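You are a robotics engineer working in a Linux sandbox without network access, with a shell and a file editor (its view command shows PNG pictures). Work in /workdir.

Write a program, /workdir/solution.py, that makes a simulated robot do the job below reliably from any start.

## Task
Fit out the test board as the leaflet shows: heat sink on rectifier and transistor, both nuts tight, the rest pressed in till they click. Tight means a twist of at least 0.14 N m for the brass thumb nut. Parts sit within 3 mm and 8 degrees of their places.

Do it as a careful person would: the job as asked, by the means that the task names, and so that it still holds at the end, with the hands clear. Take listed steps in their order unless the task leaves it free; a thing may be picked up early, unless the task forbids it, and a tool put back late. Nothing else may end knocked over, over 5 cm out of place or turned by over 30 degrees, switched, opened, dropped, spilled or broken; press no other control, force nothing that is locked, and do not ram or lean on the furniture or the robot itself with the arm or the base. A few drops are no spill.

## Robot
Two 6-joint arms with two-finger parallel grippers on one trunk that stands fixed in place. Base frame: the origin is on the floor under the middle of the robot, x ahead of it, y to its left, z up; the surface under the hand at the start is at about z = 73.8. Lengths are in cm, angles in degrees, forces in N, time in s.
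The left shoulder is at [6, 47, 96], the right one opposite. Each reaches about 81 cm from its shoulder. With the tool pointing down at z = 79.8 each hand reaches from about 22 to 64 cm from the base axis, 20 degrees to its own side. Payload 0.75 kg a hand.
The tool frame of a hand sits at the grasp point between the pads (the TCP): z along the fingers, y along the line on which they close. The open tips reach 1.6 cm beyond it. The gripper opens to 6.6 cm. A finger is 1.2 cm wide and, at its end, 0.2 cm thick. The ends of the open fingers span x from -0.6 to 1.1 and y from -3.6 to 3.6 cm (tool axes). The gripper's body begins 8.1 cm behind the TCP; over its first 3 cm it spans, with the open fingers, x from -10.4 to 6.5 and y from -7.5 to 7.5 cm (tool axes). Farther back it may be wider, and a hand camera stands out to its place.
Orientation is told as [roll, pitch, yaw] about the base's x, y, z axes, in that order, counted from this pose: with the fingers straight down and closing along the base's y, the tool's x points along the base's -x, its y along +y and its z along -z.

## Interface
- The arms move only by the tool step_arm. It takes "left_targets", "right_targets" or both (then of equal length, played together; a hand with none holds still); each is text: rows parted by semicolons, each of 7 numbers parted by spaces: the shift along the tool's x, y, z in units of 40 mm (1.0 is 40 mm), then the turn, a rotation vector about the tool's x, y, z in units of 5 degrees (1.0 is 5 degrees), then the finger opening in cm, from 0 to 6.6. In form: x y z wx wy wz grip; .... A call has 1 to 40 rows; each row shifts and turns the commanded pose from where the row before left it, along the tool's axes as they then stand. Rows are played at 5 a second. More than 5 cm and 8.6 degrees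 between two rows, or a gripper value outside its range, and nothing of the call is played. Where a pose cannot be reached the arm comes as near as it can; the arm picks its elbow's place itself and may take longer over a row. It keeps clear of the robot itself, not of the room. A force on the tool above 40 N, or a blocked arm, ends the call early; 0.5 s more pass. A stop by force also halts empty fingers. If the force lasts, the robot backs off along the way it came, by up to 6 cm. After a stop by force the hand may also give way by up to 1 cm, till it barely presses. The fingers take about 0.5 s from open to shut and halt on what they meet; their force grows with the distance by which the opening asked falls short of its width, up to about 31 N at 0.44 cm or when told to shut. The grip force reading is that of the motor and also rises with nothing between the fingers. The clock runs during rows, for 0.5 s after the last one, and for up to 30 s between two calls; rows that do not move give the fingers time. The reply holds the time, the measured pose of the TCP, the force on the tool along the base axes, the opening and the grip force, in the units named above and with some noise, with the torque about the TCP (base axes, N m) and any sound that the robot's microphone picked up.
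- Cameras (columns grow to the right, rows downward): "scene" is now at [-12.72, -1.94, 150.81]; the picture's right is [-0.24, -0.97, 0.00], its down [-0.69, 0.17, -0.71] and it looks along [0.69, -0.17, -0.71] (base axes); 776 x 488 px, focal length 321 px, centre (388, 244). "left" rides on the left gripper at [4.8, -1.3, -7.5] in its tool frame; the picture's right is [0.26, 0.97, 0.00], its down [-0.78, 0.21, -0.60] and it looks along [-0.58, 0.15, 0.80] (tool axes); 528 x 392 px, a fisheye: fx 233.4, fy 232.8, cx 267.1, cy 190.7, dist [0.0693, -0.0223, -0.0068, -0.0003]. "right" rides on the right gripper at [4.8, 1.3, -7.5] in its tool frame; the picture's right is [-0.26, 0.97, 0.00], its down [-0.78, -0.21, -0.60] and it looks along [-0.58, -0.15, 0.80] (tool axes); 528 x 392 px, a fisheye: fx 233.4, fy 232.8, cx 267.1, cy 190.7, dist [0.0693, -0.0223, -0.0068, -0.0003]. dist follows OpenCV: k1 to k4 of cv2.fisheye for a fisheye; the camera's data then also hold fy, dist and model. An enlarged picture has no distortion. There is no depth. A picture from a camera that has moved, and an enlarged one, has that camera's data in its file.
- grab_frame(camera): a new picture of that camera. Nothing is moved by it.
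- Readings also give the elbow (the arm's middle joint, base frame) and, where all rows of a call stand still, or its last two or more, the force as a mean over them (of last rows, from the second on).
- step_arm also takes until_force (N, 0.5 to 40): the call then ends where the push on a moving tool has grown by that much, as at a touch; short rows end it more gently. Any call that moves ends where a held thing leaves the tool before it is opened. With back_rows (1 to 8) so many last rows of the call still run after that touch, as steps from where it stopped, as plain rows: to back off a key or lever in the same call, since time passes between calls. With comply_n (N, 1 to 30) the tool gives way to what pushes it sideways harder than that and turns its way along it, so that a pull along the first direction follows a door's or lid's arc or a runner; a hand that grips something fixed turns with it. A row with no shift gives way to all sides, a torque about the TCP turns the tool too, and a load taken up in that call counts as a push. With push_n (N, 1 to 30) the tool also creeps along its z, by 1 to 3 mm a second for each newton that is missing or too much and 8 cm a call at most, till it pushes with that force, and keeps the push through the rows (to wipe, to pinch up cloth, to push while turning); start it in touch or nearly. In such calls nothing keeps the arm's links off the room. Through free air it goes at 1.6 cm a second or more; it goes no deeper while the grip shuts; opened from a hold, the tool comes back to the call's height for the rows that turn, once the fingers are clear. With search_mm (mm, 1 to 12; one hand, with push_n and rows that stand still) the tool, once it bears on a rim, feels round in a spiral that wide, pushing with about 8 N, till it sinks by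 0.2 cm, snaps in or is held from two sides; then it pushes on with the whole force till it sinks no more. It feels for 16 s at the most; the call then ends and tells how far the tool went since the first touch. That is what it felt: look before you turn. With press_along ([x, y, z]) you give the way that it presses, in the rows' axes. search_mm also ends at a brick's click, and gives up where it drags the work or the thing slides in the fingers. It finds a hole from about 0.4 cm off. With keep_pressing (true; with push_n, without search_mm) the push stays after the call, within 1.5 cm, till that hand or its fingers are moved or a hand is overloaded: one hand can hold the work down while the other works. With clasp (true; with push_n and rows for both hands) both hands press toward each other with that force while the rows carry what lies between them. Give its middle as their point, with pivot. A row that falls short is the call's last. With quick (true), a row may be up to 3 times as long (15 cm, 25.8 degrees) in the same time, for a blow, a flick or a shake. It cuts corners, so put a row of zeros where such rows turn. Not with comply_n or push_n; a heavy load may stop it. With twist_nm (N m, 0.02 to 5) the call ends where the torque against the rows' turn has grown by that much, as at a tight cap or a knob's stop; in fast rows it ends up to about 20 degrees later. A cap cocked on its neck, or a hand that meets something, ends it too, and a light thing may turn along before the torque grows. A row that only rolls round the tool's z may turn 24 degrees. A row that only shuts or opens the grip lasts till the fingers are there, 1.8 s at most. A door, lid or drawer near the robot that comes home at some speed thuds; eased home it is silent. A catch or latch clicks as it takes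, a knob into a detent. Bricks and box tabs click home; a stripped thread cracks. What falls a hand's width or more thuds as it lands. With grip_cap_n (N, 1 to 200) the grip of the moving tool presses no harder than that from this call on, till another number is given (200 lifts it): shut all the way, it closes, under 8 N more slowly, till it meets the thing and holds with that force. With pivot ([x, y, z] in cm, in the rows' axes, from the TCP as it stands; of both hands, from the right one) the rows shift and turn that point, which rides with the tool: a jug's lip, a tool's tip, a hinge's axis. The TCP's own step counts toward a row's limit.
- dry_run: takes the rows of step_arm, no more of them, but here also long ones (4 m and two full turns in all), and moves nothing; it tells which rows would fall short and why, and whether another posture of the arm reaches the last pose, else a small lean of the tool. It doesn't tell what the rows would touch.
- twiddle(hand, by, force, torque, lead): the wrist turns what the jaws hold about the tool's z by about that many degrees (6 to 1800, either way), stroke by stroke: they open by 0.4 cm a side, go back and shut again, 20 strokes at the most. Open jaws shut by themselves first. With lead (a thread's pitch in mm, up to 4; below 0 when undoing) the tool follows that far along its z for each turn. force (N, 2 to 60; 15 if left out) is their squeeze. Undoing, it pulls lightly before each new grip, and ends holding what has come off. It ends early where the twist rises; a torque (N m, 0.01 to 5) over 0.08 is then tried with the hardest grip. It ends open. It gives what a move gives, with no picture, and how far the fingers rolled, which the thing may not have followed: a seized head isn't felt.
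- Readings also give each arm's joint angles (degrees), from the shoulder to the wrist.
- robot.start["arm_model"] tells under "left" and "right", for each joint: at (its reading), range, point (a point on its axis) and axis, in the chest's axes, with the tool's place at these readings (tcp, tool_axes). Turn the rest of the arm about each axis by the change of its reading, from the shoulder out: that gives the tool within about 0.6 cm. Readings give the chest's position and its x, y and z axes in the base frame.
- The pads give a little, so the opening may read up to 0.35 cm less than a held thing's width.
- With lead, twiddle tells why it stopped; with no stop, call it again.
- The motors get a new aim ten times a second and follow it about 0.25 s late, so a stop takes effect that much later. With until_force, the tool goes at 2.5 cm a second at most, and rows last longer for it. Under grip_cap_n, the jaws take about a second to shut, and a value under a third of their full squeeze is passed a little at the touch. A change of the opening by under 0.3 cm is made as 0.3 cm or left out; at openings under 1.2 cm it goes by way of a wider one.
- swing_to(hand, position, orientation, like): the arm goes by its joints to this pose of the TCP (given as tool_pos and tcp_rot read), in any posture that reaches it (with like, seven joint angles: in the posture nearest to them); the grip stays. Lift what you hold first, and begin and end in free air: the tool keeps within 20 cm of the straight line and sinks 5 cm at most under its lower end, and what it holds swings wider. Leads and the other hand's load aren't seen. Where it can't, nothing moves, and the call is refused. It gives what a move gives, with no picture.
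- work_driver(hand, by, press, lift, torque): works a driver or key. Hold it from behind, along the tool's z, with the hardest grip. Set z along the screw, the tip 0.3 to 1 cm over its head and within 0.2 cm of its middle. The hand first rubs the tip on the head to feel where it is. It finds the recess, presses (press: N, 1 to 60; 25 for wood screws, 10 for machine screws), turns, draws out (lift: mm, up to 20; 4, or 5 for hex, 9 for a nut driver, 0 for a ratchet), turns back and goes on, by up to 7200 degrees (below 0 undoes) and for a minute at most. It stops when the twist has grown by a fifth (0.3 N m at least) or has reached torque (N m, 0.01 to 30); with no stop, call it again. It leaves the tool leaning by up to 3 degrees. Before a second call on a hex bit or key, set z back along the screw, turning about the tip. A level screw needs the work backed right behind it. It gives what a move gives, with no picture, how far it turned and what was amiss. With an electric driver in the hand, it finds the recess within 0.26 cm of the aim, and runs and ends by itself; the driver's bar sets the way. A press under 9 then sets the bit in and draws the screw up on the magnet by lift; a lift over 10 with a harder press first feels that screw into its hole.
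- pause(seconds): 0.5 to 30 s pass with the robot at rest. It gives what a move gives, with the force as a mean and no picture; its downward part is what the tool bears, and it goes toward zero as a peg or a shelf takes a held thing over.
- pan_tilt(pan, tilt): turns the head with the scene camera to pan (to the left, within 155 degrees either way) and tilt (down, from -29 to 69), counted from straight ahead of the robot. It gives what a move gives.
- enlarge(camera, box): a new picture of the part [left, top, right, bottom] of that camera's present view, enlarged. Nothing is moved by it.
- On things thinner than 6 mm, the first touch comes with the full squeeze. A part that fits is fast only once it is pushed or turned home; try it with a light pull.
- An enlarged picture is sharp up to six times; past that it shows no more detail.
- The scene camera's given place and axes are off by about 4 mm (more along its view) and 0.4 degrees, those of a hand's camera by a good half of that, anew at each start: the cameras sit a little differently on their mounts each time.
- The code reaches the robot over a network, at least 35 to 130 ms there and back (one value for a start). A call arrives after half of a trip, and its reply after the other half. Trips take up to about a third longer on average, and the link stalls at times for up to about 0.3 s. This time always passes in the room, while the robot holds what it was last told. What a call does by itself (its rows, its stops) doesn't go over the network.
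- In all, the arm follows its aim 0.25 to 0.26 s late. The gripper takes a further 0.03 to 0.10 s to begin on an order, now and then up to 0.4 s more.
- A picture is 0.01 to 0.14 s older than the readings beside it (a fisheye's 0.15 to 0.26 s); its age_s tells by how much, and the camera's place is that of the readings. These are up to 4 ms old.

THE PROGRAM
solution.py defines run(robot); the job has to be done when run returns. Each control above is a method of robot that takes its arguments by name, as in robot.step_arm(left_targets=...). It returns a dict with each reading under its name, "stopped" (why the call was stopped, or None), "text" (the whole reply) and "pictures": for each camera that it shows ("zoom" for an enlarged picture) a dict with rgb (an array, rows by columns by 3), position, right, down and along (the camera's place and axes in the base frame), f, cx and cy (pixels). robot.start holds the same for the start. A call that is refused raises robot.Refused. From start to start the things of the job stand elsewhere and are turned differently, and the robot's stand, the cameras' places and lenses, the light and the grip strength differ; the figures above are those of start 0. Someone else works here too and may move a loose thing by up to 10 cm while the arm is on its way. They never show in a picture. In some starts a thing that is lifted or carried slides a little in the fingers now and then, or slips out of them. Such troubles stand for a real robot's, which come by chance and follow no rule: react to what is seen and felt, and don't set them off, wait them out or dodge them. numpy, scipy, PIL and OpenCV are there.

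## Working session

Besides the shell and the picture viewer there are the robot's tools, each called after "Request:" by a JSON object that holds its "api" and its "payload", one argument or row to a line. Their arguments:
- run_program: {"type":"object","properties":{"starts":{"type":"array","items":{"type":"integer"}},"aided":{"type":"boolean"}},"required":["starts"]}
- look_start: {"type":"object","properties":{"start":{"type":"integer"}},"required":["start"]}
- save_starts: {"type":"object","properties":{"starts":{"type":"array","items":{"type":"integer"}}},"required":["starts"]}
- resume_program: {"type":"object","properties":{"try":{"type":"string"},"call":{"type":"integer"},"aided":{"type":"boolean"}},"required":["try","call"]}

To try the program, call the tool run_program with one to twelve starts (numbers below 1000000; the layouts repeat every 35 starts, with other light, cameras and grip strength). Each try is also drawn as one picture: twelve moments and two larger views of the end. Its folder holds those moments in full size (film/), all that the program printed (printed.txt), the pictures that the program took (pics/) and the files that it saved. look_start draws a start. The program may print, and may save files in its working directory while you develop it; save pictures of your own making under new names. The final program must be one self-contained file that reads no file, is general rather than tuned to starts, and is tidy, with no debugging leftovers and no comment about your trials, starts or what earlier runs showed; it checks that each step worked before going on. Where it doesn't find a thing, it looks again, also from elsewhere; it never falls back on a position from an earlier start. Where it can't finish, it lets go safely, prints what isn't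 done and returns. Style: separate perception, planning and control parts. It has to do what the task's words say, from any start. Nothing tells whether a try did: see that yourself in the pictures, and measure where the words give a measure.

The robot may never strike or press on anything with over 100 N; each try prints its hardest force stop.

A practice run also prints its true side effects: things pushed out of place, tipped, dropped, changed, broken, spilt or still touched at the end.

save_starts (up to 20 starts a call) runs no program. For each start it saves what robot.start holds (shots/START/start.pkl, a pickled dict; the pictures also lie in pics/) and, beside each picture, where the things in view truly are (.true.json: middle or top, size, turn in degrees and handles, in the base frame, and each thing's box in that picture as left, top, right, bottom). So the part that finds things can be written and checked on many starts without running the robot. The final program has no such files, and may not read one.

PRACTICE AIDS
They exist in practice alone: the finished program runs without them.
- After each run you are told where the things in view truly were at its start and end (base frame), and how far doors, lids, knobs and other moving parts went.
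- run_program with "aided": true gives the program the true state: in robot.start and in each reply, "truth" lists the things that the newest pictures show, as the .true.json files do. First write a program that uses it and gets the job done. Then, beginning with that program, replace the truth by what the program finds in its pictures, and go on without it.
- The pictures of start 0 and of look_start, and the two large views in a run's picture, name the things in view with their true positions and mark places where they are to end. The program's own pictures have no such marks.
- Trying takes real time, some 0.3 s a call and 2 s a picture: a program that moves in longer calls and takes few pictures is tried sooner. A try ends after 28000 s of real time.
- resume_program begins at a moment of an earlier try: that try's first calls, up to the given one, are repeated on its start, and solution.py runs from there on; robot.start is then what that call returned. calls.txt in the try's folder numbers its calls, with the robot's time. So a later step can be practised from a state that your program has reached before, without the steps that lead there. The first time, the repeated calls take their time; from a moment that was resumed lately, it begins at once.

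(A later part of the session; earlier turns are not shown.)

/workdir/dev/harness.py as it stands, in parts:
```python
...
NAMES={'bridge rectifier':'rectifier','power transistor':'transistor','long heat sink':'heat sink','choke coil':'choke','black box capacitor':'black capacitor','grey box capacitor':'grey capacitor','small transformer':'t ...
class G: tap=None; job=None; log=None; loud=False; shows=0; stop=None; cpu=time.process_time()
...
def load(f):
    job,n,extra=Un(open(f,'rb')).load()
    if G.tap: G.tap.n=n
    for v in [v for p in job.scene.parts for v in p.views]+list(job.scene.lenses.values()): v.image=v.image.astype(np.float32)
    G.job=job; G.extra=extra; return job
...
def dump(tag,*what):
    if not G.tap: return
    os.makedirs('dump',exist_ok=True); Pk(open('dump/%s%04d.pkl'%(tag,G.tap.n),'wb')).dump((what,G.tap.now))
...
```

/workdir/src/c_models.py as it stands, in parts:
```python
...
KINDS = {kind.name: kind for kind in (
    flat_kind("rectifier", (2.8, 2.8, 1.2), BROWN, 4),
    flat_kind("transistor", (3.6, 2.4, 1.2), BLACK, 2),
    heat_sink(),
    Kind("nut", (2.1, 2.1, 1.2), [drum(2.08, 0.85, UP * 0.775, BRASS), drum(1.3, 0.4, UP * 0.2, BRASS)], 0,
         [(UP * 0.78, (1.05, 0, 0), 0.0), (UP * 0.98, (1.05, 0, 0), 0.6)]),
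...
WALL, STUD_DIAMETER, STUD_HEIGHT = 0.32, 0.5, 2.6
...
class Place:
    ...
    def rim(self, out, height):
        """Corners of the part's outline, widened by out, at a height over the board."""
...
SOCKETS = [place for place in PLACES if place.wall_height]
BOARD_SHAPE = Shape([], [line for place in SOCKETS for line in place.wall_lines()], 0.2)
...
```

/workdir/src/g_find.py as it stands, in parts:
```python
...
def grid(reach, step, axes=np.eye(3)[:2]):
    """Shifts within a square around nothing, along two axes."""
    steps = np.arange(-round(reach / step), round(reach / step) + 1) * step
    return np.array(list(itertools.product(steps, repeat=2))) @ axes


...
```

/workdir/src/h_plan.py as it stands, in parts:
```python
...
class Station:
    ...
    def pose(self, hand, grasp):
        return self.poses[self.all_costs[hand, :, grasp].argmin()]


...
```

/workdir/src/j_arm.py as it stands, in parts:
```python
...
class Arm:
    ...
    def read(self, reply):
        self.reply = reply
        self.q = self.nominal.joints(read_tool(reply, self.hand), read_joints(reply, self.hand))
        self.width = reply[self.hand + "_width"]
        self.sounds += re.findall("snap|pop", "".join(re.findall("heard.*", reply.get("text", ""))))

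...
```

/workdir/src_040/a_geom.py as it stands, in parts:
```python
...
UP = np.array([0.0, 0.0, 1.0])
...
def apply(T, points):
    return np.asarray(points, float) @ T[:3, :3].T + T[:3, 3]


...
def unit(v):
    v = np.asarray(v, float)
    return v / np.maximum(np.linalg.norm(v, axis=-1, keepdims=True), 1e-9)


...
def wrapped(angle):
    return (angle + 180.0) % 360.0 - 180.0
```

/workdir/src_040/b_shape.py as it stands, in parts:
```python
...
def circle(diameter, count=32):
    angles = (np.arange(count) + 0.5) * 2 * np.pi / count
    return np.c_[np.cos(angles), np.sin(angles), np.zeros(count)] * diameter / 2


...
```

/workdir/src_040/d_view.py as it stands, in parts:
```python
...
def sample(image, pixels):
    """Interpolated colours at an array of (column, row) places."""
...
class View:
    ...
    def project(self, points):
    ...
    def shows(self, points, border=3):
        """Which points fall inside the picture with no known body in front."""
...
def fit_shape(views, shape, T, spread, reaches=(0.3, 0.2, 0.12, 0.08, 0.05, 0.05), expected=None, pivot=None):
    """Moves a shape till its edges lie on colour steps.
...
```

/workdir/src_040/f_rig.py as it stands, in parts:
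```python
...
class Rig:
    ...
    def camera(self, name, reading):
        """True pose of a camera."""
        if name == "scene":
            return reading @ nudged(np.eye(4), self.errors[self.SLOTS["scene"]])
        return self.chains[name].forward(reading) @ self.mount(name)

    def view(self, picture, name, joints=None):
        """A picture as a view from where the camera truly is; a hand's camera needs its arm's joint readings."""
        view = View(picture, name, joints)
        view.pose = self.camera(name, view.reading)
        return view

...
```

Request:
{"api": "run_program", "payload": {
  "starts": [18,353,355,360,363,364,365,366,367,369,352,357],
  "aided": true
}}

```text
start 18: the program ran to its end; ended at 159 s after 80 calls; force stops 0; side effects: none; picture: runs/043_start18/film.png
truly, at the start (base frame, cm): bridge rectifier middle [43.4, -15.8, 74.4], turned 149.0 degrees; power transistor middle [45.4, 38.5, 74.4], turned 118.0 degrees; long heat sink middle [35.5, 20.2, 75.0], turned -82.0 degrees; choke coil middle [33.4, -18.3, 74.7], turned -89.0 degrees; black box capacitor middle [43.8, -32.0, 74.3], turned 83.0 degrees; black box capacitor middle [33.9, 32.3, 74.6], turned -156.0 degrees; grey box capacitor middle [30.0, -28.4, 74.6], turned -41.0 degrees; small transformer middle [38.1, -10.8, 75.1], turned -95.0 degrees; yellow box capacitor middle [33.6, 1.9, 74.4], turned 71.0 degrees; plug-in relay middle [51.3, -24.5, 74.5], turned -13.0 degrees; blue can capacitor middle [31.2, 38.9, 74.6], turned 80.0 degrees; blue can capacitor middle [37.1, -26.7, 74.3], turned 127.0 degrees; purple can capacitor middle [29.6, 18.2, 74.4], turned 66.0 degrees; fuse carrier middle [45.2, 1.5, 74.4], turned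 89.0 degrees; control card middle [41.6, -5.7, 74.2], turned 20.0 degrees; round buzzer middle [49.5, -15.2, 74.5], turned -135.0 degrees
truly, at the end (base frame, cm): bridge rectifier middle [43.4, -15.8, 74.4], turned 149.0 degrees; power transistor middle [45.4, 38.5, 74.4], turned 118.0 degrees; long heat sink middle [32.8, 21.7, 75.0], turned -83.0 degrees; choke coil middle [33.4, -18.3, 74.7], turned -89.0 degrees; black box capacitor middle [43.8, -32.0, 74.3], turned 83.0 degrees; black box capacitor middle [33.9, 32.3, 74.6], turned -156.0 degrees; grey box capacitor middle [30.0, -28.4, 74.6], turned -41.0 degrees; small transformer middle [38.1, -10.8, 75.1], turned -95.0 degrees; yellow box capacitor middle [33.6, 1.9, 74.4], turned 71.0 degrees; plug-in relay middle [51.3, -24.5, 74.5], turned -13.0 degrees; blue can capacitor middle [31.2, 38.9, 74.6], turned 80.0 degrees; blue can capacitor middle [37.1, -26.7, 74.3], turned 127.0 degrees; purple can capacitor middle [29.6, 18.2, 74.4], turned 66.0 degrees; fuse carrier middle [45.2, 1.5, 74.4], turned 89.0 degrees; control card middle [41.6, -5.7, 74.2], turned 20.0 degrees; round buzzer middle [49.5, -15.2, 74.5], turned -135.0 degrees

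start 353: the program ran to its end; ended at 158 s after 77 calls; force stops 0; side effects: none; picture: runs/043_start353/film.png
truly, at the start (base frame, cm): bridge rectifier middle [46.6, -24.2, 74.4], turned 81.0 degrees; power transistor middle [45.9, 33.9, 74.4], turned -15.0 degrees; long heat sink middle [39.1, 10.0, 75.0], turned -87.0 degrees; choke coil middle [55.1, -12.3, 74.7], turned -55.0 degrees; black box capacitor middle [49.6, -4.0, 74.6], turned -28.0 degrees; black box capacitor middle [39.8, 30.6, 74.6], turned -126.0 degrees; grey box capacitor middle [56.5, -25.1, 74.8], turned -2.0 degrees; small transformer middle [56.9, -4.4, 75.1], turned 98.0 degrees; yellow box capacitor middle [34.2, 8.7, 74.4], turned 114.0 degrees; plug-in relay middle [42.8, -8.5, 74.8], turned -18.0 degrees; blue can capacitor middle [41.9, -0.3, 74.6], turned -12.0 degrees; blue can capacitor middle [40.1, -19.1, 74.6], turned 110.0 degrees; purple can capacitor middle [35.1, 23.8, 74.4], turned -38.0 degrees; fuse carrier middle [33.4, -5.5, 74.4], turned 76.0 degrees; control card middle [47.4, -14.7, 74.2], turned 13.0 degrees; round buzzer middle [57.3, -17.8, 74.4], turned -84.0 degrees
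truly, at the end (base frame, cm): bridge rectifier middle [46.6, -24.2, 74.4], turned 81.0 degrees; power transistor middle [45.9, 33.9, 74.4], turned -15.0 degrees; long heat sink middle [39.1, 10.0, 75.0], turned -87.0 degrees; choke coil middle [55.1, -12.3, 74.7], turned -55.0 degrees; black box capacitor middle [49.6, -4.0, 74.6], turned -28.0 degrees; black box capacitor middle [39.8, 30.6, 74.6], turned -126.0 degrees; grey box capacitor middle [56.5, -25.1, 74.8], turned -2.0 degrees; small transformer middle [56.9, -4.4, 75.1], turned 98.0 degrees; yellow box capacitor middle [34.2, 8.7, 74.4], turned 114.0 degrees; plug-in relay middle [42.8, -8.5, 74.8], turned -18.0 degrees; blue can capacitor middle [41.9, -0.3, 74.6], turned -12.0 degrees; blue can capacitor middle [40.1, -19.1, 74.6], turned 110.0 degrees; purple can capacitor middle [35.1, 23.8, 74.4], turned -38.0 degrees; fuse carrier middle [33.4, -5.5, 74.4], turned 76.0 degrees; control card middle [47.4, -14.7, 74.2], turned 13.0 degrees; round buzzer middle [57.3, -17.8, 74.4], turned -84.0 degrees

start 355: the program ran to its end; ended at 173 s after 82 calls; force stops 0; side effects: none; picture: runs/043_start355/film.png
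truly, at the start (base frame, cm): bridge rectifier middle [24.1, -13.5, 74.4], turned -29.0 degrees; power transistor middle [36.0, 14.8, 74.4], turned -96.0 degrees; long heat sink middle [27.9, -2.0, 75.0], turned 48.0 degrees; choke coil middle [30.3, -31.5, 74.7], turned 165.0 degrees; black box capacitor middle [31.0, -23.7, 74.6], turned -122.0 degrees; black box capacitor middle [29.1, 24.7, 74.6], turned 100.0 degrees; grey box capacitor middle [24.6, -33.2, 74.9], turned 129.0 degrees; small transformer middle [33.4, -44.5, 74.8], turned -2.0 degrees; yellow box capacitor middle [41.1, 15.4, 74.4], turned 78.0 degrees; plug-in relay middle [43.6, -19.1, 74.8], turned -103.0 degrees; blue can capacitor middle [36.4, 25.0, 74.6], turned -171.0 degrees; blue can capacitor middle [46.0, -36.8, 74.4], turned 48.0 degrees; purple can capacitor middle [31.8, 17.6, 74.4], turned -34.0 degrees; fuse carrier middle [28.4, -43.8, 74.1], turned -121.0 degrees; control card middle [31.2, -11.3, 74.2], turned 32.0 degrees; round buzzer middle [36.0, -38.7, 74.4], turned -15.0 degrees
truly, at the end (base frame, cm): bridge rectifier middle [24.1, -13.5, 74.4], turned -29.0 degrees; power transistor middle [36.0, 14.8, 74.4], turned -96.0 degrees; long heat sink middle [27.9, -2.0, 75.0], turned 48.0 degrees; choke coil middle [30.3, -31.5, 74.7], turned 165.0 degrees; black box capacitor middle [31.0, -23.7, 74.6], turned -122.0 degrees; black box capacitor middle [29.1, 24.7, 74.6], turned 100.0 degrees; grey box capacitor middle [24.6, -33.2, 74.9], turned 129.0 degrees; small transformer middle [33.4, -44.5, 74.8], turned -2.0 degrees; yellow box capacitor middle [41.1, 15.4, 74.4], turned 78.0 degrees; plug-in relay middle [43.6, -19.1, 74.8], turned -103.0 degrees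; blue can capacitor middle [36.4, 25.0, 74.6], turned -171.0 degrees; blue can capacitor middle [46.0, -36.8, 74.4], turned 48.0 degrees; purple can capacitor middle [31.8, 17.6, 74.4], turned -34.0 degrees; fuse carrier middle [28.4, -43.8, 74.1], turned -121.0 degrees; control card middle [31.2, -11.3, 74.2], turned 32.0 degrees; round buzzer middle [36.0, -38.7, 74.4], turned -15.0 degrees

start 360: the program ran to its end; ended at 161 s after 80 calls; force stops 0; side effects: none; picture: runs/043_start360/film.png
truly, at the start (base frame, cm): bridge rectifier middle [37.7, -32.9, 74.4], turned -106.0 degrees; power transistor middle [32.8, 9.8, 74.4], turned -112.0 degrees; long heat sink middle [30.7, -6.1, 75.0], turned -95.0 degrees; choke coil middle [30.4, -29.7, 74.7], turned 67.0 degrees; black box capacitor middle [27.0, -46.1, 74.3], turned -9.0 degrees; black box capacitor middle [30.7, 20.5, 74.6], turned 66.0 degrees; grey box capacitor middle [44.6, -36.2, 74.9], turned 117.0 degrees; small transformer middle [39.1, -21.6, 75.1], turned -99.0 degrees; yellow box capacitor middle [27.9, 13.1, 74.4], turned 73.0 degrees; plug-in relay middle [25.9, -35.9, 74.8], turned 162.0 degrees; blue can capacitor middle [40.6, 10.1, 74.6], turned 150.0 degrees; blue can capacitor middle [42.2, -51.1, 74.3], turned 50.0 degrees; purple can capacitor middle [40.5, 19.5, 74.4], turned -3.0 degrees; fuse carrier middle [38.7, -42.1, 74.4], turned -166.0 degrees; control card middle [29.6, -19.4, 74.2], turned -168.0 degrees; round buzzer middle [29.8, -38.1, 74.5], turned 124.0 degrees
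truly, at the end (base frame, cm): bridge rectifier middle [37.7, -32.9, 74.4], turned -106.0 degrees; power transistor middle [32.8, 9.8, 74.4], turned -112.0 degrees; long heat sink middle [30.7, -6.1, 75.0], turned -95.0 degrees; choke coil middle [30.4, -29.7, 74.7], turned 67.0 degrees; black box capacitor middle [27.0, -46.1, 74.3], turned -9.0 degrees; black box capacitor middle [30.7, 20.5, 74.6], turned 66.0 degrees; grey box capacitor middle [44.6, -36.2, 74.9], turned 117.0 degrees; small transformer middle [39.1, -21.6, 75.1], turned -99.0 degrees; yellow box capacitor middle [27.9, 13.1, 74.4], turned 73.0 degrees; plug-in relay middle [25.9, -35.9, 74.8], turned 162.0 degrees; blue can capacitor middle [40.6, 10.1, 74.6], turned 150.0 degrees; blue can capacitor middle [42.2, -51.1, 74.3], turned 50.0 degrees; purple can capacitor middle [40.5, 19.5, 74.4], turned -3.0 degrees; fuse carrier middle [38.7, -42.1, 74.4], turned -166.0 degrees; control card middle [29.6, -19.4, 74.2], turned -168.0 degrees; round buzzer middle [29.8, -38.1, 74.5], turned 124.0 degrees

start 363: the program ran to its end; ended at 163 s after 78 calls; force stops 0; side effects: none; picture: runs/043_start363/film.png
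truly, at the start (base frame, cm): bridge rectifier middle [29.2, -27.2, 74.4], turned -149.0 degrees; power transistor middle [44.9, 24.9, 74.4], turned -112.0 degrees; long heat sink middle [34.9, 0.1, 75.0], turned -91.0 degrees; choke coil middle [47.3, -23.0, 74.7], turned 60.0 degrees; black box capacitor middle [51.7, -15.0, 74.6], turned 85.0 degrees; black box capacitor middle [43.2, 14.1, 74.6], turned 37.0 degrees; grey box capacitor middle [37.4, -32.8, 74.9], turned 112.0 degrees; small transformer middle [38.0, -19.8, 75.1], turned 61.0 degrees; yellow box capacitor middle [37.7, 18.7, 74.4], turned -108.0 degrees; plug-in relay middle [37.8, -26.3, 74.8], turned -92.0 degrees; blue can capacitor middle [36.2, 24.4, 74.6], turned -14.0 degrees; blue can capacitor middle [33.5, -45.2, 74.3], turned -165.0 degrees; purple can capacitor middle [30.3, 11.7, 74.4], turned 161.0 degrees; fuse carrier middle [39.2, -14.1, 74.4], turned 167.0 degrees; control card middle [48.3, -37.5, 74.2], turned -54.0 degrees; round buzzer middle [28.6, -22.5, 74.5], turned 172.0 degrees
truly, at the end (base frame, cm): bridge rectifier middle [29.2, -27.2, 74.4], turned -149.0 degrees; power transistor middle [44.9, 24.9, 74.4], turned -112.0 degrees; long heat sink middle [34.9, 0.1, 75.0], turned -91.0 degrees; choke coil middle [47.3, -23.0, 74.7], turned 60.0 degrees; black box capacitor middle [51.7, -15.0, 74.6], turned 85.0 degrees; black box capacitor middle [43.2, 14.1, 74.6], turned 37.0 degrees; grey box capacitor middle [37.4, -32.8, 74.9], turned 112.0 degrees; small transformer middle [38.0, -19.8, 75.1], turned 61.0 degrees; yellow box capacitor middle [37.7, 18.7, 74.4], turned -108.0 degrees; plug-in relay middle [37.8, -26.3, 74.8], turned -92.0 degrees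; blue can capacitor middle [36.2, 24.4, 74.6], turned -14.0 degrees; blue can capacitor middle [33.5, -45.2, 74.3], turned -165.0 degrees; purple can capacitor middle [30.3, 11.7, 74.4], turned 161.0 degrees; fuse carrier middle [39.2, -14.1, 74.4], turned 167.0 degrees; control card middle [48.3, -37.5, 74.2], turned -54.0 degrees; round buzzer middle [28.6, -22.5, 74.5], turned 172.0 degrees

start 364: the program ran to its end; ended at 169 s after 84 calls; force stops 0; side effects: none; picture: runs/043_start364/film.png
truly, at the start (base frame, cm): bridge rectifier middle [28.7, -30.6, 74.4], turned 1.0 degrees; power transistor middle [39.7, 23.4, 74.4], turned -58.0 degrees; long heat sink middle [29.3, -8.2, 75.0], turned -107.0 degrees; choke coil middle [41.0, -36.5, 74.7], turned -5.0 degrees; black box capacitor middle [36.7, -14.9, 74.6], turned 19.0 degrees; black box capacitor middle [24.0, 24.5, 74.6], turned -116.0 degrees; grey box capacitor middle [34.9, -29.0, 74.9], turned 171.0 degrees; small transformer middle [30.4, -21.1, 75.1], turned 116.0 degrees; yellow box capacitor middle [36.0, 17.7, 74.4], turned 108.0 degrees; plug-in relay middle [28.2, -45.4, 74.5], turned 35.0 degrees; blue can capacitor middle [31.1, 26.3, 74.6], turned 51.0 degrees; blue can capacitor middle [43.7, -19.3, 74.6], turned -171.0 degrees; purple can capacitor middle [32.0, 13.7, 74.4], turned 118.0 degrees; fuse carrier middle [46.6, -41.6, 74.1], turned -107.0 degrees; control card middle [35.8, -46.5, 73.9], turned -59.0 degrees; round buzzer middle [35.3, -24.6, 74.5], turned 2.0 degrees
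truly, at the end (base frame, cm): bridge rectifier middle [28.7, -30.6, 74.4], turned 1.0 degrees; power transistor middle [39.7, 23.4, 74.4], turned -58.0 degrees; long heat sink middle [27.3, -12.0, 75.0], turned -105.0 degrees; choke coil middle [41.0, -36.5, 74.7], turned -5.0 degrees; black box capacitor middle [36.7, -14.9, 74.6], turned 19.0 degrees; black box capacitor middle [24.0, 24.5, 74.6], turned -116.0 degrees; grey box capacitor middle [34.9, -29.0, 74.9], turned 171.0 degrees; small transformer middle [30.4, -21.1, 75.1], turned 116.0 degrees; yellow box capacitor middle [36.0, 17.7, 74.4], turned 108.0 degrees; plug-in relay middle [28.2, -45.4, 74.5], turned 35.0 degrees; blue can capacitor middle [31.1, 26.3, 74.6], turned 51.0 degrees; blue can capacitor middle [43.7, -19.3, 74.6], turned -171.0 degrees; purple can capacitor middle [32.0, 13.7, 74.4], turned 118.0 degrees; fuse carrier middle [46.6, -41.6, 74.1], turned -107.0 degrees; control card middle [35.8, -46.5, 73.9], turned -59.0 degrees; round buzzer middle [35.3, -24.6, 74.5], turned 2.0 degrees

start 365: the program ran to its end; ended at 171 s after 80 calls; force stops 0; side effects: none; picture: runs/043_start365/film.png
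truly, at the start (base frame, cm): bridge rectifier middle [52.6, -17.5, 74.4], turned 84.0 degrees; power transistor middle [41.6, 25.8, 74.4], turned -107.0 degrees; long heat sink middle [44.0, 3.5, 75.0], turned -69.0 degrees; choke coil middle [60.7, -14.1, 74.7], turned 158.0 degrees; black box capacitor middle [44.5, -9.1, 74.6], turned 21.0 degrees; black box capacitor middle [57.4, 13.7, 74.6], turned 14.0 degrees; grey box capacitor middle [59.7, -25.5, 74.9], turned 34.0 degrees; small transformer middle [45.3, -13.9, 75.1], turned 92.0 degrees; yellow box capacitor middle [50.8, 14.6, 74.4], turned 83.0 degrees; plug-in relay middle [48.6, -23.6, 74.8], turned -62.0 degrees; blue can capacitor middle [45.8, 20.4, 74.6], turned -39.0 degrees; blue can capacitor middle [42.0, -18.8, 74.6], turned 35.0 degrees; purple can capacitor middle [41.0, 21.4, 74.4], turned -168.0 degrees; fuse carrier middle [43.1, -38.8, 74.3], turned 154.0 degrees; control card middle [53.4, -43.1, 73.9], turned 160.0 degrees; round buzzer middle [54.1, -30.6, 74.5], turned -135.0 degrees
truly, at the end (base frame, cm): bridge rectifier middle [52.6, -17.5, 74.4], turned 84.0 degrees; power transistor middle [41.6, 25.8, 74.4], turned -107.0 degrees; long heat sink middle [44.0, 3.5, 75.0], turned -69.0 degrees; choke coil middle [60.7, -14.1, 74.7], turned 158.0 degrees; black box capacitor middle [44.5, -9.1, 74.6], turned 21.0 degrees; black box capacitor middle [57.4, 13.7, 74.6], turned 14.0 degrees; grey box capacitor middle [59.7, -25.5, 74.9], turned 34.0 degrees; small transformer middle [45.3, -13.9, 75.1], turned 92.0 degrees; yellow box capacitor middle [50.8, 14.6, 74.4], turned 83.0 degrees; plug-in relay middle [48.6, -23.6, 74.8], turned -62.0 degrees; blue can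 capacitor middle [45.8, 20.4, 74.6], turned -39.0 degrees; blue can capacitor middle [42.0, -18.8, 74.6], turned 35.0 degrees; purple can capacitor middle [41.0, 21.4, 74.4], turned -168.0 degrees; fuse carrier middle [43.1, -38.8, 74.3], turned 154.0 degrees; control card middle [53.4, -43.1, 73.9], turned 160.0 degrees; round buzzer middle [54.1, -30.6, 74.5], turned -135.0 degrees

start 366: the program ran to its end; ended at 142 s after 74 calls; force stops 0; side effects: none; picture: runs/043_start366/film.png
truly, at the start (base frame, cm): bridge rectifier middle [34.7, 1.3, 74.4], turned 116.0 degrees; power transistor middle [34.9, 40.1, 74.4], turned 58.0 degrees; long heat sink middle [30.8, 22.5, 75.0], turned 79.0 degrees; choke coil middle [38.7, -24.2, 74.5], turned -157.0 degrees; black box capacitor middle [30.1, -7.9, 74.6], turned 89.0 degrees; black box capacitor middle [34.8, 33.4, 74.6], turned 63.0 degrees; grey box capacitor middle [32.1, -13.9, 74.9], turned -57.0 degrees; small transformer middle [46.6, 1.8, 75.1], turned 170.0 degrees; yellow box capacitor middle [42.1, 30.0, 74.4], turned -111.0 degrees; plug-in relay middle [44.1, -28.6, 74.5], turned 84.0 degrees; blue can capacitor middle [35.0, 11.0, 74.6], turned 165.0 degrees; blue can capacitor middle [39.5, -6.6, 74.6], turned -2.0 degrees; purple can capacitor middle [36.7, 25.4, 74.4], turned 114.0 degrees; fuse carrier middle [45.1, -14.4, 74.4], turned 1.0 degrees; control card middle [46.1, -2.5, 74.2], turned -13.0 degrees; round buzzer middle [31.9, -28.8, 74.2], turned 37.0 degrees
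truly, at the end (base frame, cm): bridge rectifier middle [34.7, 1.3, 74.4], turned 116.0 degrees; power transistor middle [34.9, 40.1, 74.4], turned 58.0 degrees; long heat sink middle [30.8, 22.5, 75.0], turned 79.0 degrees; choke coil middle [38.7, -24.2, 74.5], turned -157.0 degrees; black box capacitor middle [30.1, -7.9, 74.6], turned 89.0 degrees; black box capacitor middle [34.8, 33.4, 74.6], turned 63.0 degrees; grey box capacitor middle [32.1, -13.9, 74.9], turned -57.0 degrees; small transformer middle [46.6, 1.8, 75.1], turned 170.0 degrees; yellow box capacitor middle [42.1, 30.0, 74.4], turned -111.0 degrees; plug-in relay middle [44.1, -28.6, 74.5], turned 84.0 degrees; blue can capacitor middle [35.0, 11.0, 74.6], turned 165.0 degrees; blue can capacitor middle [39.5, -6.6, 74.6], turned -2.0 degrees; purple can capacitor middle [36.7, 25.4, 74.4], turned 114.0 degrees; fuse carrier middle [45.1, -14.4, 74.4], turned 1.0 degrees; control card middle [46.1, -2.5, 74.2], turned -13.0 degrees; round buzzer middle [31.9, -28.8, 74.2], turned 37.0 degrees

start 367: the program ran to its end; ended at 159 s after 79 calls; force stops 0; side effects: none; picture: runs/043_start367/film.png
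truly, at the start (base frame, cm): bridge rectifier middle [38.4, -12.2, 74.4], turned 105.0 degrees; power transistor middle [35.7, 33.1, 74.4], turned 8.0 degrees; long heat sink middle [33.7, 6.8, 75.0], turned -86.0 degrees; choke coil middle [32.0, -8.8, 74.7], turned 109.0 degrees; black box capacitor middle [48.4, -23.0, 74.6], turned 31.0 degrees; black box capacitor middle [34.0, 27.3, 74.6], turned -135.0 degrees; grey box capacitor middle [39.2, -26.4, 74.9], turned 135.0 degrees; small transformer middle [40.3, -4.3, 75.1], turned -102.0 degrees; yellow box capacitor middle [43.1, 35.0, 74.4], turned -59.0 degrees; plug-in relay middle [28.2, -2.1, 74.8], turned 168.0 degrees; blue can capacitor middle [43.1, 29.4, 74.6], turned -7.0 degrees; blue can capacitor middle [51.3, -11.8, 74.6], turned 14.0 degrees; purple can capacitor middle [45.6, 24.9, 74.4], turned 134.0 degrees; fuse carrier middle [44.9, -28.4, 74.3], turned 23.0 degrees; control card middle [36.9, -34.1, 73.9], turned -71.0 degrees; round buzzer middle [52.2, -5.2, 74.5], turned 83.0 degrees
truly, at the end (base frame, cm): bridge rectifier middle [38.4, -12.2, 74.4], turned 105.0 degrees; power transistor middle [35.7, 33.1, 74.4], turned 8.0 degrees; long heat sink middle [33.7, 6.8, 75.0], turned -86.0 degrees; choke coil middle [32.0, -8.8, 74.7], turned 109.0 degrees; black box capacitor middle [48.4, -23.0, 74.6], turned 31.0 degrees; black box capacitor middle [34.0, 27.3, 74.6], turned -135.0 degrees; grey box capacitor middle [39.2, -26.4, 74.9], turned 135.0 degrees; small transformer middle [40.3, -4.3, 75.1], turned -102.0 degrees; yellow box capacitor middle [43.1, 35.0, 74.4], turned -59.0 degrees; plug-in relay middle [28.2, -2.1, 74.8], turned 168.0 degrees; blue can capacitor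 middle [43.1, 29.4, 74.6], turned -7.0 degrees; blue can capacitor middle [51.3, -11.8, 74.6], turned 14.0 degrees; purple can capacitor middle [45.6, 24.9, 74.4], turned 134.0 degrees; fuse carrier middle [44.9, -28.4, 74.3], turned 23.0 degrees; control card middle [36.9, -34.1, 73.9], turned -71.0 degrees; round buzzer middle [52.2, -5.2, 74.5], turned 83.0 degrees

start 369: the program ran to its end; ended at 164 s after 82 calls; force stops 0; side effects: none; picture: runs/043_start369/film.png
truly, at the start (base frame, cm): bridge rectifier middle [25.7, -11.3, 74.4], turned 39.0 degrees; power transistor middle [26.8, -0.2, 74.4], turned 90.0 degrees; long heat sink middle [30.6, 12.2, 75.0], turned -86.0 degrees; choke coil middle [37.3, -13.7, 74.7], turned 20.0 degrees; black box capacitor middle [33.9, -21.3, 74.6], turned -23.0 degrees; black box capacitor middle [40.9, 31.9, 75.1], turned -64.0 degrees; grey box capacitor middle [44.9, -17.2, 74.9], turned 98.0 degrees; small transformer middle [25.9, -29.7, 74.8], turned -178.0 degrees; yellow box capacitor middle [33.5, -4.1, 74.4], turned 176.0 degrees; plug-in relay middle [40.6, -27.8, 74.8], turned -101.0 degrees; blue can capacitor middle [32.0, 2.0, 74.6], turned 128.0 degrees; blue can capacitor middle [34.2, -7.9, 74.6], turned 172.0 degrees; purple can capacitor middle [40.8, 38.6, 74.4], turned -16.0 degrees; fuse carrier middle [43.5, -33.1, 74.1], turned 27.0 degrees; control card middle [26.8, -21.9, 74.2], turned -48.0 degrees; round buzzer middle [43.4, -12.4, 74.5], turned -111.0 degrees
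truly, at the end (base frame, cm): bridge rectifier middle [25.7, -11.3, 74.4], turned 39.0 degrees; power transistor middle [26.8, -0.2, 74.4], turned 90.0 degrees; long heat sink middle [29.2, 17.4, 75.0], turned -85.0 degrees; choke coil middle [37.3, -13.7, 74.7], turned 20.0 degrees; black box capacitor middle [33.9, -21.3, 74.6], turned -23.0 degrees; black box capacitor middle [40.9, 31.9, 75.1], turned -64.0 degrees; grey box capacitor middle [44.9, -17.2, 74.9], turned 98.0 degrees; small transformer middle [25.9, -29.7, 74.8], turned -178.0 degrees; yellow box capacitor middle [33.5, -4.1, 74.4], turned 176.0 degrees; plug-in relay middle [40.6, -27.8, 74.8], turned -101.0 degrees; blue can capacitor middle [32.0, 2.0, 74.6], turned 128.0 degrees; blue can capacitor middle [34.2, -7.9, 74.6], turned 172.0 degrees; purple can capacitor middle [40.8, 38.6, 74.4], turned -16.0 degrees; fuse carrier middle [43.5, -33.1, 74.1], turned 27.0 degrees; control card middle [26.8, -21.9, 74.2], turned -48.0 degrees; round buzzer middle [43.4, -12.4, 74.5], turned -111.0 degrees

start 352: the program ran to its end; ended at 166 s after 82 calls; force stops 0; side effects: none; picture: runs/043_start352/film.png
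truly, at the start (base frame, cm): bridge rectifier middle [53.3, -15.2, 74.4], turned -22.0 degrees; power transistor middle [56.1, 18.7, 74.4], turned 55.0 degrees; long heat sink middle [43.4, 1.7, 75.0], turned -92.0 degrees; choke coil middle [46.9, -29.6, 74.7], turned 81.0 degrees; black box capacitor middle [45.0, -9.3, 74.6], turned -147.0 degrees; black box capacitor middle [50.1, 19.1, 74.6], turned -174.0 degrees; grey box capacitor middle [39.4, -20.2, 74.9], turned 69.0 degrees; small transformer middle [55.8, -40.9, 74.8], turned 51.0 degrees; yellow box capacitor middle [47.7, 12.7, 74.4], turned 16.0 degrees; plug-in relay middle [62.1, -18.6, 74.8], turned -44.0 degrees; blue can capacitor middle [44.8, 19.9, 74.6], turned 113.0 degrees; blue can capacitor middle [51.5, -46.6, 74.3], turned -150.0 degrees; purple can capacitor middle [44.9, 25.1, 74.4], turned 133.0 degrees; fuse carrier middle [44.0, -37.8, 74.4], turned 123.0 degrees; control card middle [48.6, -22.4, 74.2], turned -1.0 degrees; brass thumb nut middle [40.2, 21.2, 74.4], turned -153.0 degrees
truly, at the end (base frame, cm): bridge rectifier middle [53.3, -15.2, 74.4], turned -22.0 degrees; power transistor middle [56.1, 18.7, 74.4], turned 55.0 degrees; long heat sink middle [43.4, 1.7, 75.0], turned -92.0 degrees; choke coil middle [46.9, -29.6, 74.7], turned 81.0 degrees; black box capacitor middle [45.0, -9.3, 74.6], turned -147.0 degrees; black box capacitor middle [50.1, 19.1, 74.6], turned -174.0 degrees; grey box capacitor middle [39.4, -20.2, 74.9], turned 69.0 degrees; small transformer middle [55.8, -40.9, 74.8], turned 51.0 degrees; yellow box capacitor middle [47.7, 12.7, 74.4], turned 16.0 degrees; plug-in relay middle [62.1, -18.6, 74.8], turned -44.0 degrees; blue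 can capacitor middle [44.8, 19.9, 74.6], turned 113.0 degrees; blue can capacitor middle [51.5, -46.6, 74.3], turned -150.0 degrees; purple can capacitor middle [44.9, 25.1, 74.4], turned 133.0 degrees; fuse carrier middle [44.0, -37.8, 74.4], turned 123.0 degrees; control card middle [48.6, -22.4, 74.2], turned -1.0 degrees; round buzzer middle [56.5, -33.5, 74.5], turned 24.0 degrees

start 357: the program ran to its end; ended at 169 s after 80 calls; force stops 0; side effects: none; picture: runs/043_start357/film.png
truly, at the start (base frame, cm): bridge rectifier middle [29.7, 5.2, 74.4], turned -61.0 degrees; power transistor middle [32.0, 33.3, 74.4], turned -170.0 degrees; long heat sink middle [27.2, 17.5, 75.0], turned -89.0 degrees; choke coil middle [45.3, -27.7, 74.4], turned -55.0 degrees; black box capacitor middle [24.9, -17.0, 74.6], turned 4.0 degrees; black box capacitor middle [30.2, 40.7, 74.6], turned -133.0 degrees; grey box capacitor middle [27.6, -30.0, 74.6], turned 155.0 degrees; small transformer middle [31.7, -17.3, 75.1], turned 53.0 degrees; yellow box capacitor middle [24.4, 30.3, 74.4], turned 165.0 degrees; plug-in relay middle [39.8, -16.5, 74.8], turned -66.0 degrees; blue can capacitor middle [40.9, 28.5, 74.6], turned -82.0 degrees; blue can capacitor middle [39.3, 0.9, 74.6], turned -35.0 degrees; purple can capacitor middle [32.5, 19.7, 74.4], turned -61.0 degrees; fuse carrier middle [34.4, -0.1, 74.4], turned 85.0 degrees; control card middle [29.7, -5.5, 74.2], turned 10.0 degrees; round buzzer middle [33.7, -10.2, 74.5], turned -66.0 degrees
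truly, at the end (base frame, cm): bridge rectifier middle [29.7, 5.2, 74.4], turned -61.0 degrees; power transistor middle [32.0, 33.3, 74.4], turned -170.0 degrees; long heat sink middle [27.2, 17.5, 75.0], turned -89.0 degrees; choke coil middle [45.3, -27.7, 74.4], turned -55.0 degrees; black box capacitor middle [24.9, -17.0, 74.6], turned 4.0 degrees; black box capacitor middle [30.2, 40.7, 74.6], turned -133.0 degrees; grey box capacitor middle [27.6, -30.0, 74.6], turned 155.0 degrees; small transformer middle [31.7, -17.3, 75.1], turned 53.0 degrees; yellow box capacitor middle [24.4, 30.3, 74.4], turned 165.0 degrees; plug-in relay middle [39.8, -16.5, 74.8], turned -66.0 degrees; blue can capacitor middle [40.9, 28.5, 74.6], turned -82.0 degrees; blue can capacitor middle [39.3, 0.9, 74.6], turned -35.0 degrees; purple can capacitor middle [32.5, 19.7, 74.4], turned -61.0 degrees; fuse carrier middle [34.4, -0.1, 74.4], turned 85.0 degrees; control card middle [29.7, -5.5, 74.2], turned 10.0 degrees; round buzzer middle [33.7, -10.2, 74.5], turned -66.0 degrees
```

```bash
cd /workdir && cat > dev/y3.py <<'EOF'
import sys; exec(open('/workdir/dev/lib.py').read())
def ld(run):
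    job=load(sorted(glob.glob('/workdir/runs/%s/cp*.pkl'%run))[-1]); E=G.extra
    for v in [b[0] for b in E['boards']+E['over']]+[c[1] for c in E['close']]: v.image=v.image.astype(np.float32)
    return job,E
def walls(view,T):
    pts=[]
    for p in SOCKETS:
        c=p.rim(0.2,p.wall_height); pts+=[a+(b-a)*t for a,b in zip(c,np.roll(c,-1,0)) for t in ((0.5,) if len(c)>4 else np.linspace(.1,.9,6))]
    w=apply(T,pts); w=w[view.shows(w)]
    return sample(view.image,view.project(w))
if __name__=='__main__':
  for run in sys.argv[1:]:
    job,E=ld(run); print(run)
    for cam in ('scene','left','right'):
        out=[]
        for v,_ in E['boards']:
            if v.camera!=cam: continue
            v.pose=job.rig.camera(cam,v.reading); T=fit_shape([v],BOARD_SHAPE,job.rig.board,(.3,.3,.3,1,1,1)).pose
            c=walls(v,T); c=c[c.sum(1)>=np.median(c.sum(1))]; m=np.median(c,0); out.append('%d,%d,%d'%tuple(m))
        print('  ',cam,' '.join(out))
EOF
OMP_NUM_THREADS=1 python3 dev/y3.py $(ls runs | grep ^043)
```

```text
043_start18
   scene 252,251,210
   left 213,200,165 223,215,177 232,218,182 229,216,180 245,234,195 235,225,185 242,230,191
   right 225,219,179 234,233,197 225,222,186 233,230,193 242,240,206 243,241,207
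043_start352
   scene 208,204,172
   left 242,250,225 214,225,200 250,253,238 239,248,223 241,249,224 247,252,232 215,227,201
   right 249,241,197 242,237,201 235,224,181 249,247,209 233,229,191 250,250,210 241,236,199
043_start353
   scene 242,241,220
   left 227,225,203 224,225,202 230,226,205 210,209,189 235,232,213 239,238,217 229,226,205 211,211,190
   right 199,191,171 235,232,211 195,190,169 218,213,193 211,208,188
043_start355
   scene 240,245,235
   left 178,180,165 164,167,152 172,172,160 174,176,161 173,174,161 168,170,157 180,183,169 176,179,165
   right 217,220,202 237,245,231 223,225,210 205,207,190 219,224,206 236,242,226 232,238,222
043_start357
   scene 245,234,196
   left 244,242,216 232,235,207 229,224,201 229,228,202 237,237,212 232,232,204 250,249,228 227,228,201
   right 187,169,136 233,219,181 191,171,139 200,185,151 220,205,171 199,186,154
043_start360
   scene 240,241,219
   left 235,242,228 233,241,225 235,243,229 239,243,233 223,232,216 233,240,227 219,231,215
   right 208,212,189 224,234,214 206,209,191 199,200,178 192,197,177 190,198,179 204,212,192
043_start363
   scene 226,213,189
   left 188,208,200 203,228,217 209,230,221 200,219,212 174,194,186 192,211,205 181,202,193
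   right 197,202,183 224,232,215 186,187,168 208,214,194 204,211,193 200,207,189
043_start364
   scene 215,204,170
   left 215,212,183 217,215,183 246,243,212 239,235,203 244,241,211 223,220,189 237,233,202 238,236,205
   right 183,168,137 235,220,182 222,203,168 205,187,153 194,182,150 200,187,156 216,202,168
043_start365
   scene 203,208,189
   left 211,209,181 230,230,198 234,232,201 230,229,199 216,215,185 231,229,199 221,220,190
   right 191,184,155 190,185,157 183,174,145 203,199,168 199,195,164 203,199,168 204,198,168
043_start366
   scene 249,244,210
   left 247,244,214 247,251,227 241,235,207 246,243,216 241,237,210 240,240,210 249,251,229
   right 208,208,174 216,223,193 199,200,167 212,216,186 212,217,187
043_start367
   scene 245,247,236
   left 227,231,213 239,245,225 229,231,214 225,228,210 225,232,213 224,229,209 229,235,216
   right 206,205,181 226,230,209 217,213,189 205,206,185 206,208,188 221,224,203 230,232,212
043_start369
   scene 217,211,186
   left 234,237,215 213,219,197 228,230,209 233,236,214 230,233,212 222,228,205 228,233,211
   right 183,190,174 246,253,238 189,195,179 186,193,176 202,210,195 189,197,181 214,222,205
```

```bash
cd /workdir && cat > dev/y4.py <<'EOF'
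import sys; __name__='x'; exec(open('/workdir/dev/y3.py').read())
def wall_sides(view,T):
    out=[]
    for p in SOCKETS:
        c=p.rim(WALL-.02,p.wall_height*0.55)
        for a,b in zip(c,np.roll(c,-1,0)):
            n=T[:3,:3]@unit(np.cross(b-a,UP)); w=apply(T,[a+(b-a)*t for t in ((0.5,) if len(c)>4 else np.linspace(.1,.9,6))])
            if n@unit(view.eye-w[0])>0.3: out+=list(w[view.shows(w)])
    return sample(view.image,view.project(np.array(out))) if out else np.zeros((0,3))
def chroma(c):
    c=c[(c.max(1)<245)&(c.min(1)>40)]
    return np.median(np.log(c/c[:,1:2]),0)[[0,2]] if len(c)>5 else np.array([np.nan]*2)
rows=[]
for run in sys.argv[1:]:
    job,E=ld(run); B=job.rig.board
    for cam in ('scene','left','right'):
        tops,sides=[],[]
        for v,_ in E['boards']:
            if v.camera!=cam: continue
            v.pose=job.rig.camera(cam,v.reading); T=fit_shape([v],BOARD_SHAPE,B,(.3,.3,.3,1,1,1)).pose
            tops.append(walls(v,T)); sides.append(wall_sides(v,T))
        views=[(x,v) for x,v in E['close'] if v.camera==cam] if cam!='scene' else [(x,max((v for v,_ in E['over']),key=lambda v:sum(v.shows(np.array(x['centre']),b)[0] for b in (5,25,50)))) for x in E['truths']]
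        mat=[]; cols=[]
        for x,v in views:
            c=np.array(x['centre']); k=KINDS[NAMES[x['name']]]
            if abs(c[1]-B[1,3])<22 and c[0]<B[0,3]-5: mat.append(sample(v.image,v.project(c*(1,1,0)+UP*73.8+circle(k.span+2,12))))
            p=c+grid(.3,.15,v.pose[:3,:2].T); cols.append((k.name,np.median(sample(v.image,v.project(p)),0)))
        r=dict(run=run,cam=cam,top=chroma(np.vstack(tops)),side=chroma(np.vstack(sides)),mat=chroma(np.vstack(mat)) if mat else np.array([np.nan]*2),cols=cols); rows.append(r)
        print(run[9:],cam,'top',r['top'],'side',r['side'],'mat',r['mat'],'%d'%np.median(np.vstack(mat)) if mat else '')
pickle.dump(rows,open('/tmp/cols.pkl','wb'))
EOF
OMP_NUM_THREADS=1 python3 dev/y4.py $(ls runs | grep ^043)
```

```text
18 scene top [-0.02 -0.17] side [ 0.12 -0.33] mat [ 0.15 -0.17] 167
18 left top [ 0.05 -0.20] side [ 0.02 -0.35] mat [ 0.09 -0.15] 118
18 right top [ 0.02 -0.20] side [-0.00 -0.29] mat [ 0.04 -0.15] 128
352 scene top [ 0.01 -0.18] side [ 0.00 -0.29] mat [ 0.04 -0.14] 125
352 left top [-0.05 -0.13] side [-0.11 -0.29] mat [-0.03 -0.09] 142
352 right top [ 0.03 -0.21] side [-0.00 -0.29] mat [ 0.05 -0.15] 136
353 scene top [-0.00 -0.10] side [-0.03 -0.17] mat [ 0.01 -0.03] 164
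353 left top [ 0.01 -0.11] side [-0.04 -0.22] mat [ 0.03 -0.05] 133
353 right top [ 0.03 -0.12] side [-0.02 -0.18] mat [ 0.02 -0.04] 124
355 scene top [-0.02 -0.05] side [-0.08 -0.12] mat [-0.03  0.01] 159
355 left top [-0.01 -0.09] side [-0.09 -0.20] mat [-0.01 -0.03] 112
355 right top [-0.02 -0.09] side [-0.07 -0.15] mat [-0.02 -0.02] 122
357 scene top [ 0.03 -0.19] side [ 0.03 -0.29] mat [ 0.08 -0.13] 150
357 left top [ 0.00 -0.13] side [-0.06 -0.27] mat [ 0.03 -0.07] 144
357 right top [ 0.09 -0.21] side [ 0.06 -0.30] mat [ 0.10 -0.14] 113
360 scene top [ 0.00 -0.11] side [-0.05 -0.17] mat [-0.01 -0.04] 159
360 left top [-0.04 -0.07] side [-0.12 -0.25] mat [nan nan] 
360 right top [-0.03 -0.11] side [-0.08 -0.18] mat [-0.04 -0.05] 111
363 scene top [ 0.06 -0.13] side [ 0.02 -0.19] mat [ 0.06 -0.07] 137
363 left top [-0.10 -0.05] side [-0.19 -0.20] mat [-0.09  0.01] 110
363 right top [-0.02 -0.10] side [-0.07 -0.16] mat [-0.02 -0.02] 126
364 scene top [ 0.06 -0.19] side [-0.00 -0.26] mat [ 0.05 -0.13] 123
364 left top [ 0.01 -0.16] side [-0.07 -0.33] mat [ 0.02 -0.09] 137
364 right top [ 0.08 -0.21] side [ 0.03 -0.28] mat [ 0.07 -0.14] 96
365 scene top [-0.03 -0.10] side [-0.09 -0.17] mat [-0.04 -0.03] 132
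365 left top [ 0.00 -0.15] side [-0.07 -0.28] mat [ 0.01 -0.10] 120
365 right top [ 0.03 -0.18] side [-0.02 -0.26] mat [ 0.02 -0.11] 104
366 scene top [ 0.01 -0.15] side [ 0.00 -0.26] mat [ 0.04 -0.11] 166
366 left top [ 0.01 -0.14] side [-0.03 -0.29] mat [ 0.05 -0.12] 133
366 right top [-0.01 -0.18] side [-0.05 -0.27] mat [-0.00 -0.12] 123
367 scene top [-0.00 -0.06] side [-0.06 -0.14] mat [-0.01 -0.00] 168
367 left top [-0.02 -0.10] side [-0.09 -0.21] mat [-0.01 -0.03] 147
367 right top [ 0.00 -0.12] side [-0.04 -0.18] mat [ 0.00 -0.05] 121
369 scene top [ 0.03 -0.13] side [-0.04 -0.19] mat [ 0.00 -0.06] 135
369 left top [-0.02 -0.11] side [-0.11 -0.23] mat [nan nan] 
369 right top [-0.04 -0.10] side [-0.10 -0.14] mat [-0.07 -0.01] 114
```

```bash
cd /workdir && cat > dev/y5.py <<'EOF'
import pickle,numpy as np,cv2,collections
exec(open('/workdir/dev/lib.py').read())
rows=pickle.load(open('/tmp/cols.pkl','rb'))
for norm_ in (0,1):
    D=collections.defaultdict(list)
    for r in rows:
        m=r['mat'] if np.isfinite(r['mat']).all() else r['top']+[0,.065]
        g=np.exp(-np.array([m[0],0,m[1]])*norm_); g/=g.mean()
        for n,c in r['cols']: D[n].append(cv2.cvtColor(np.float32([[c*g]]),cv2.COLOR_RGB2HSV)[0,0])
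    print('norm',norm_)
    for n,v in D.items():
        v=np.array(v); h0,s0,v0=cv2.cvtColor(np.float32([[KINDS[n].colour]]),cv2.COLOR_RGB2HSV)[0,0]
        print('%17s'%n,len(v),'h0 %d s0 %.2f'%(h0,s0),'dh',np.percentile(wrapped(v[:,0]-h0),[0,10,50,90,100]).round().astype(int),'s',np.percentile(v[:,1],[0,10,50,90,100]),'v',np.percentile(v[:,2],[0,50,100]).astype(int))
EOF
python3 dev/y5.py
```

```text
norm 0
        rectifier 24 h0 20 s0 0.70 dh [-2  1  2  4  8] s [0.18 0.27 0.60 0.74 0.77] v [ 89 137 198]
       transistor 24 h0 0 s0 0.00 dh [29 31 38 50 85] s [0.04 0.07 0.19 0.32 0.43] v [ 29  50 100]
        heat sink 30 h0 0 s0 0.00 dh [19 31 37 72 93] s [0.01 0.04 0.17 0.28 0.33] v [ 55 103 185]
            choke 24 h0 30 s0 0.81 dh [-16 -12  -4   3   9] s [0.22 0.34 0.78 0.90 0.93] v [ 35 132 172]
  black capacitor 48 h0 0 s0 0.00 dh [ 19  29  37  65 174] s [0.02 0.04 0.14 0.29 0.43] v [ 30  56 121]
   grey capacitor 24 h0 0 s0 0.00 dh [-176 -107   42   64  138] s [0.01 0.03 0.11 0.22 0.33] v [ 80 162 254]
      transformer 24 h0 30 s0 0.81 dh [-12  -8  -2  13  29] s [0.10 0.27 0.74 0.81 0.84] v [ 52 131 251]
 yellow capacitor 24 h0 49 s0 0.80 dh [-12  -5  -1   1   3] s [0.51 0.70 0.79 0.84 0.87] v [117 236 255]
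            relay 24 h0 175 s0 0.72 dh [-24 -12  -3   5   6] s [0.42 0.47 0.59 0.69 0.75] v [ 58 127 196]
         blue can 48 h0 218 s0 0.74 dh [-7 -4 -1  0 12] s [0.08 0.47 0.60 0.68 0.72] v [ 67 148 206]
       purple can 24 h0 279 s0 0.64 dh [-6 -5  3 18 74] s [0.30 0.44 0.49 0.53 0.57] v [ 78 132 186]
     fuse carrier 24 h0 3 s0 0.76 dh [0 0 2 3 8] s [0.57 0.62 0.70 0.76 0.80] v [ 73 198 254]
     control card 24 h0 218 s0 0.74 dh [-179 -173    3  175  178] s [0.02 0.04 0.13 0.58 0.69] v [ 44  78 186]
           buzzer 24 h0 0 s0 0.00 dh [-120   27   36   67  171] s [0.02 0.03 0.15 0.28 0.35] v [ 28  49 162]
              nut 2 h0 39 s0 0.88 dh [-1  0  1  3  3] s [0.77 0.78 0.80 0.83 0.84] v [147 168 189]
norm 1
        rectifier 24 h0 20 s0 0.70 dh [-4 -3  1  1  2] s [0.13 0.23 0.54 0.70 0.73] v [ 79 129 181]
       transistor 24 h0 0 s0 0.00 dh [-13  25  33  38  40] s [0.03 0.07 0.14 0.19 0.22] v [31 47 96]
        heat sink 30 h0 0 s0 0.00 dh [-111  -33   32   46  102] s [0.01 0.01 0.07 0.15 0.17] v [ 50  99 171]
            choke 24 h0 30 s0 0.81 dh [-17 -12  -4   2   7] s [0.07 0.28 0.75 0.89 0.92] v [ 33 120 173]
  black capacitor 48 h0 0 s0 0.00 dh [-139   -8   28   33   39] s [0.02 0.03 0.08 0.14 0.22] v [ 30  55 115]
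   grey capacitor 24 h0 0 s0 0.00 dh [-155 -132  -23   37   41] s [0.00 0.00 0.02 0.07 0.15] v [ 74 159 218]
      transformer 24 h0 30 s0 0.81 dh [-73 -13  -2  16  21] s [0.03 0.25 0.73 0.78 0.82] v [ 48 124 253]
 yellow capacitor 24 h0 49 s0 0.80 dh [-6 -4 -2  0  4] s [0.46 0.67 0.78 0.83 0.84] v [107 229 257]
            relay 24 h0 175 s0 0.72 dh [-7  2  5  6  7] s [0.45 0.49 0.61 0.68 0.75] v [ 56 125 196]
         blue can 48 h0 218 s0 0.74 dh [-5 -1  1  3  9] s [0.24 0.57 0.64 0.69 0.72] v [ 76 150 215]
       purple can 24 h0 279 s0 0.64 dh [-7 -5 -3  2 18] s [0.20 0.45 0.53 0.56 0.59] v [ 78 138 185]
     fuse carrier 24 h0 3 s0 0.76 dh [-1 -1  0  1  4] s [0.55 0.59 0.68 0.71 0.74] v [ 67 188 251]
     control card 24 h0 218 s0 0.74 dh [-78   0  39 157 171] s [0.02 0.02 0.05 0.64 0.78] v [ 43  73 201]
           buzzer 24 h0 0 s0 0.00 dh [-139  -73   19   34  173] s [0.01 0.04 0.07 0.10 0.24] v [ 26  44 159]
              nut 2 h0 39 s0 0.88 dh [1 1 1 1 2] s [0.75 0.76 0.78 0.80 0.81] v [136 161 186]
```

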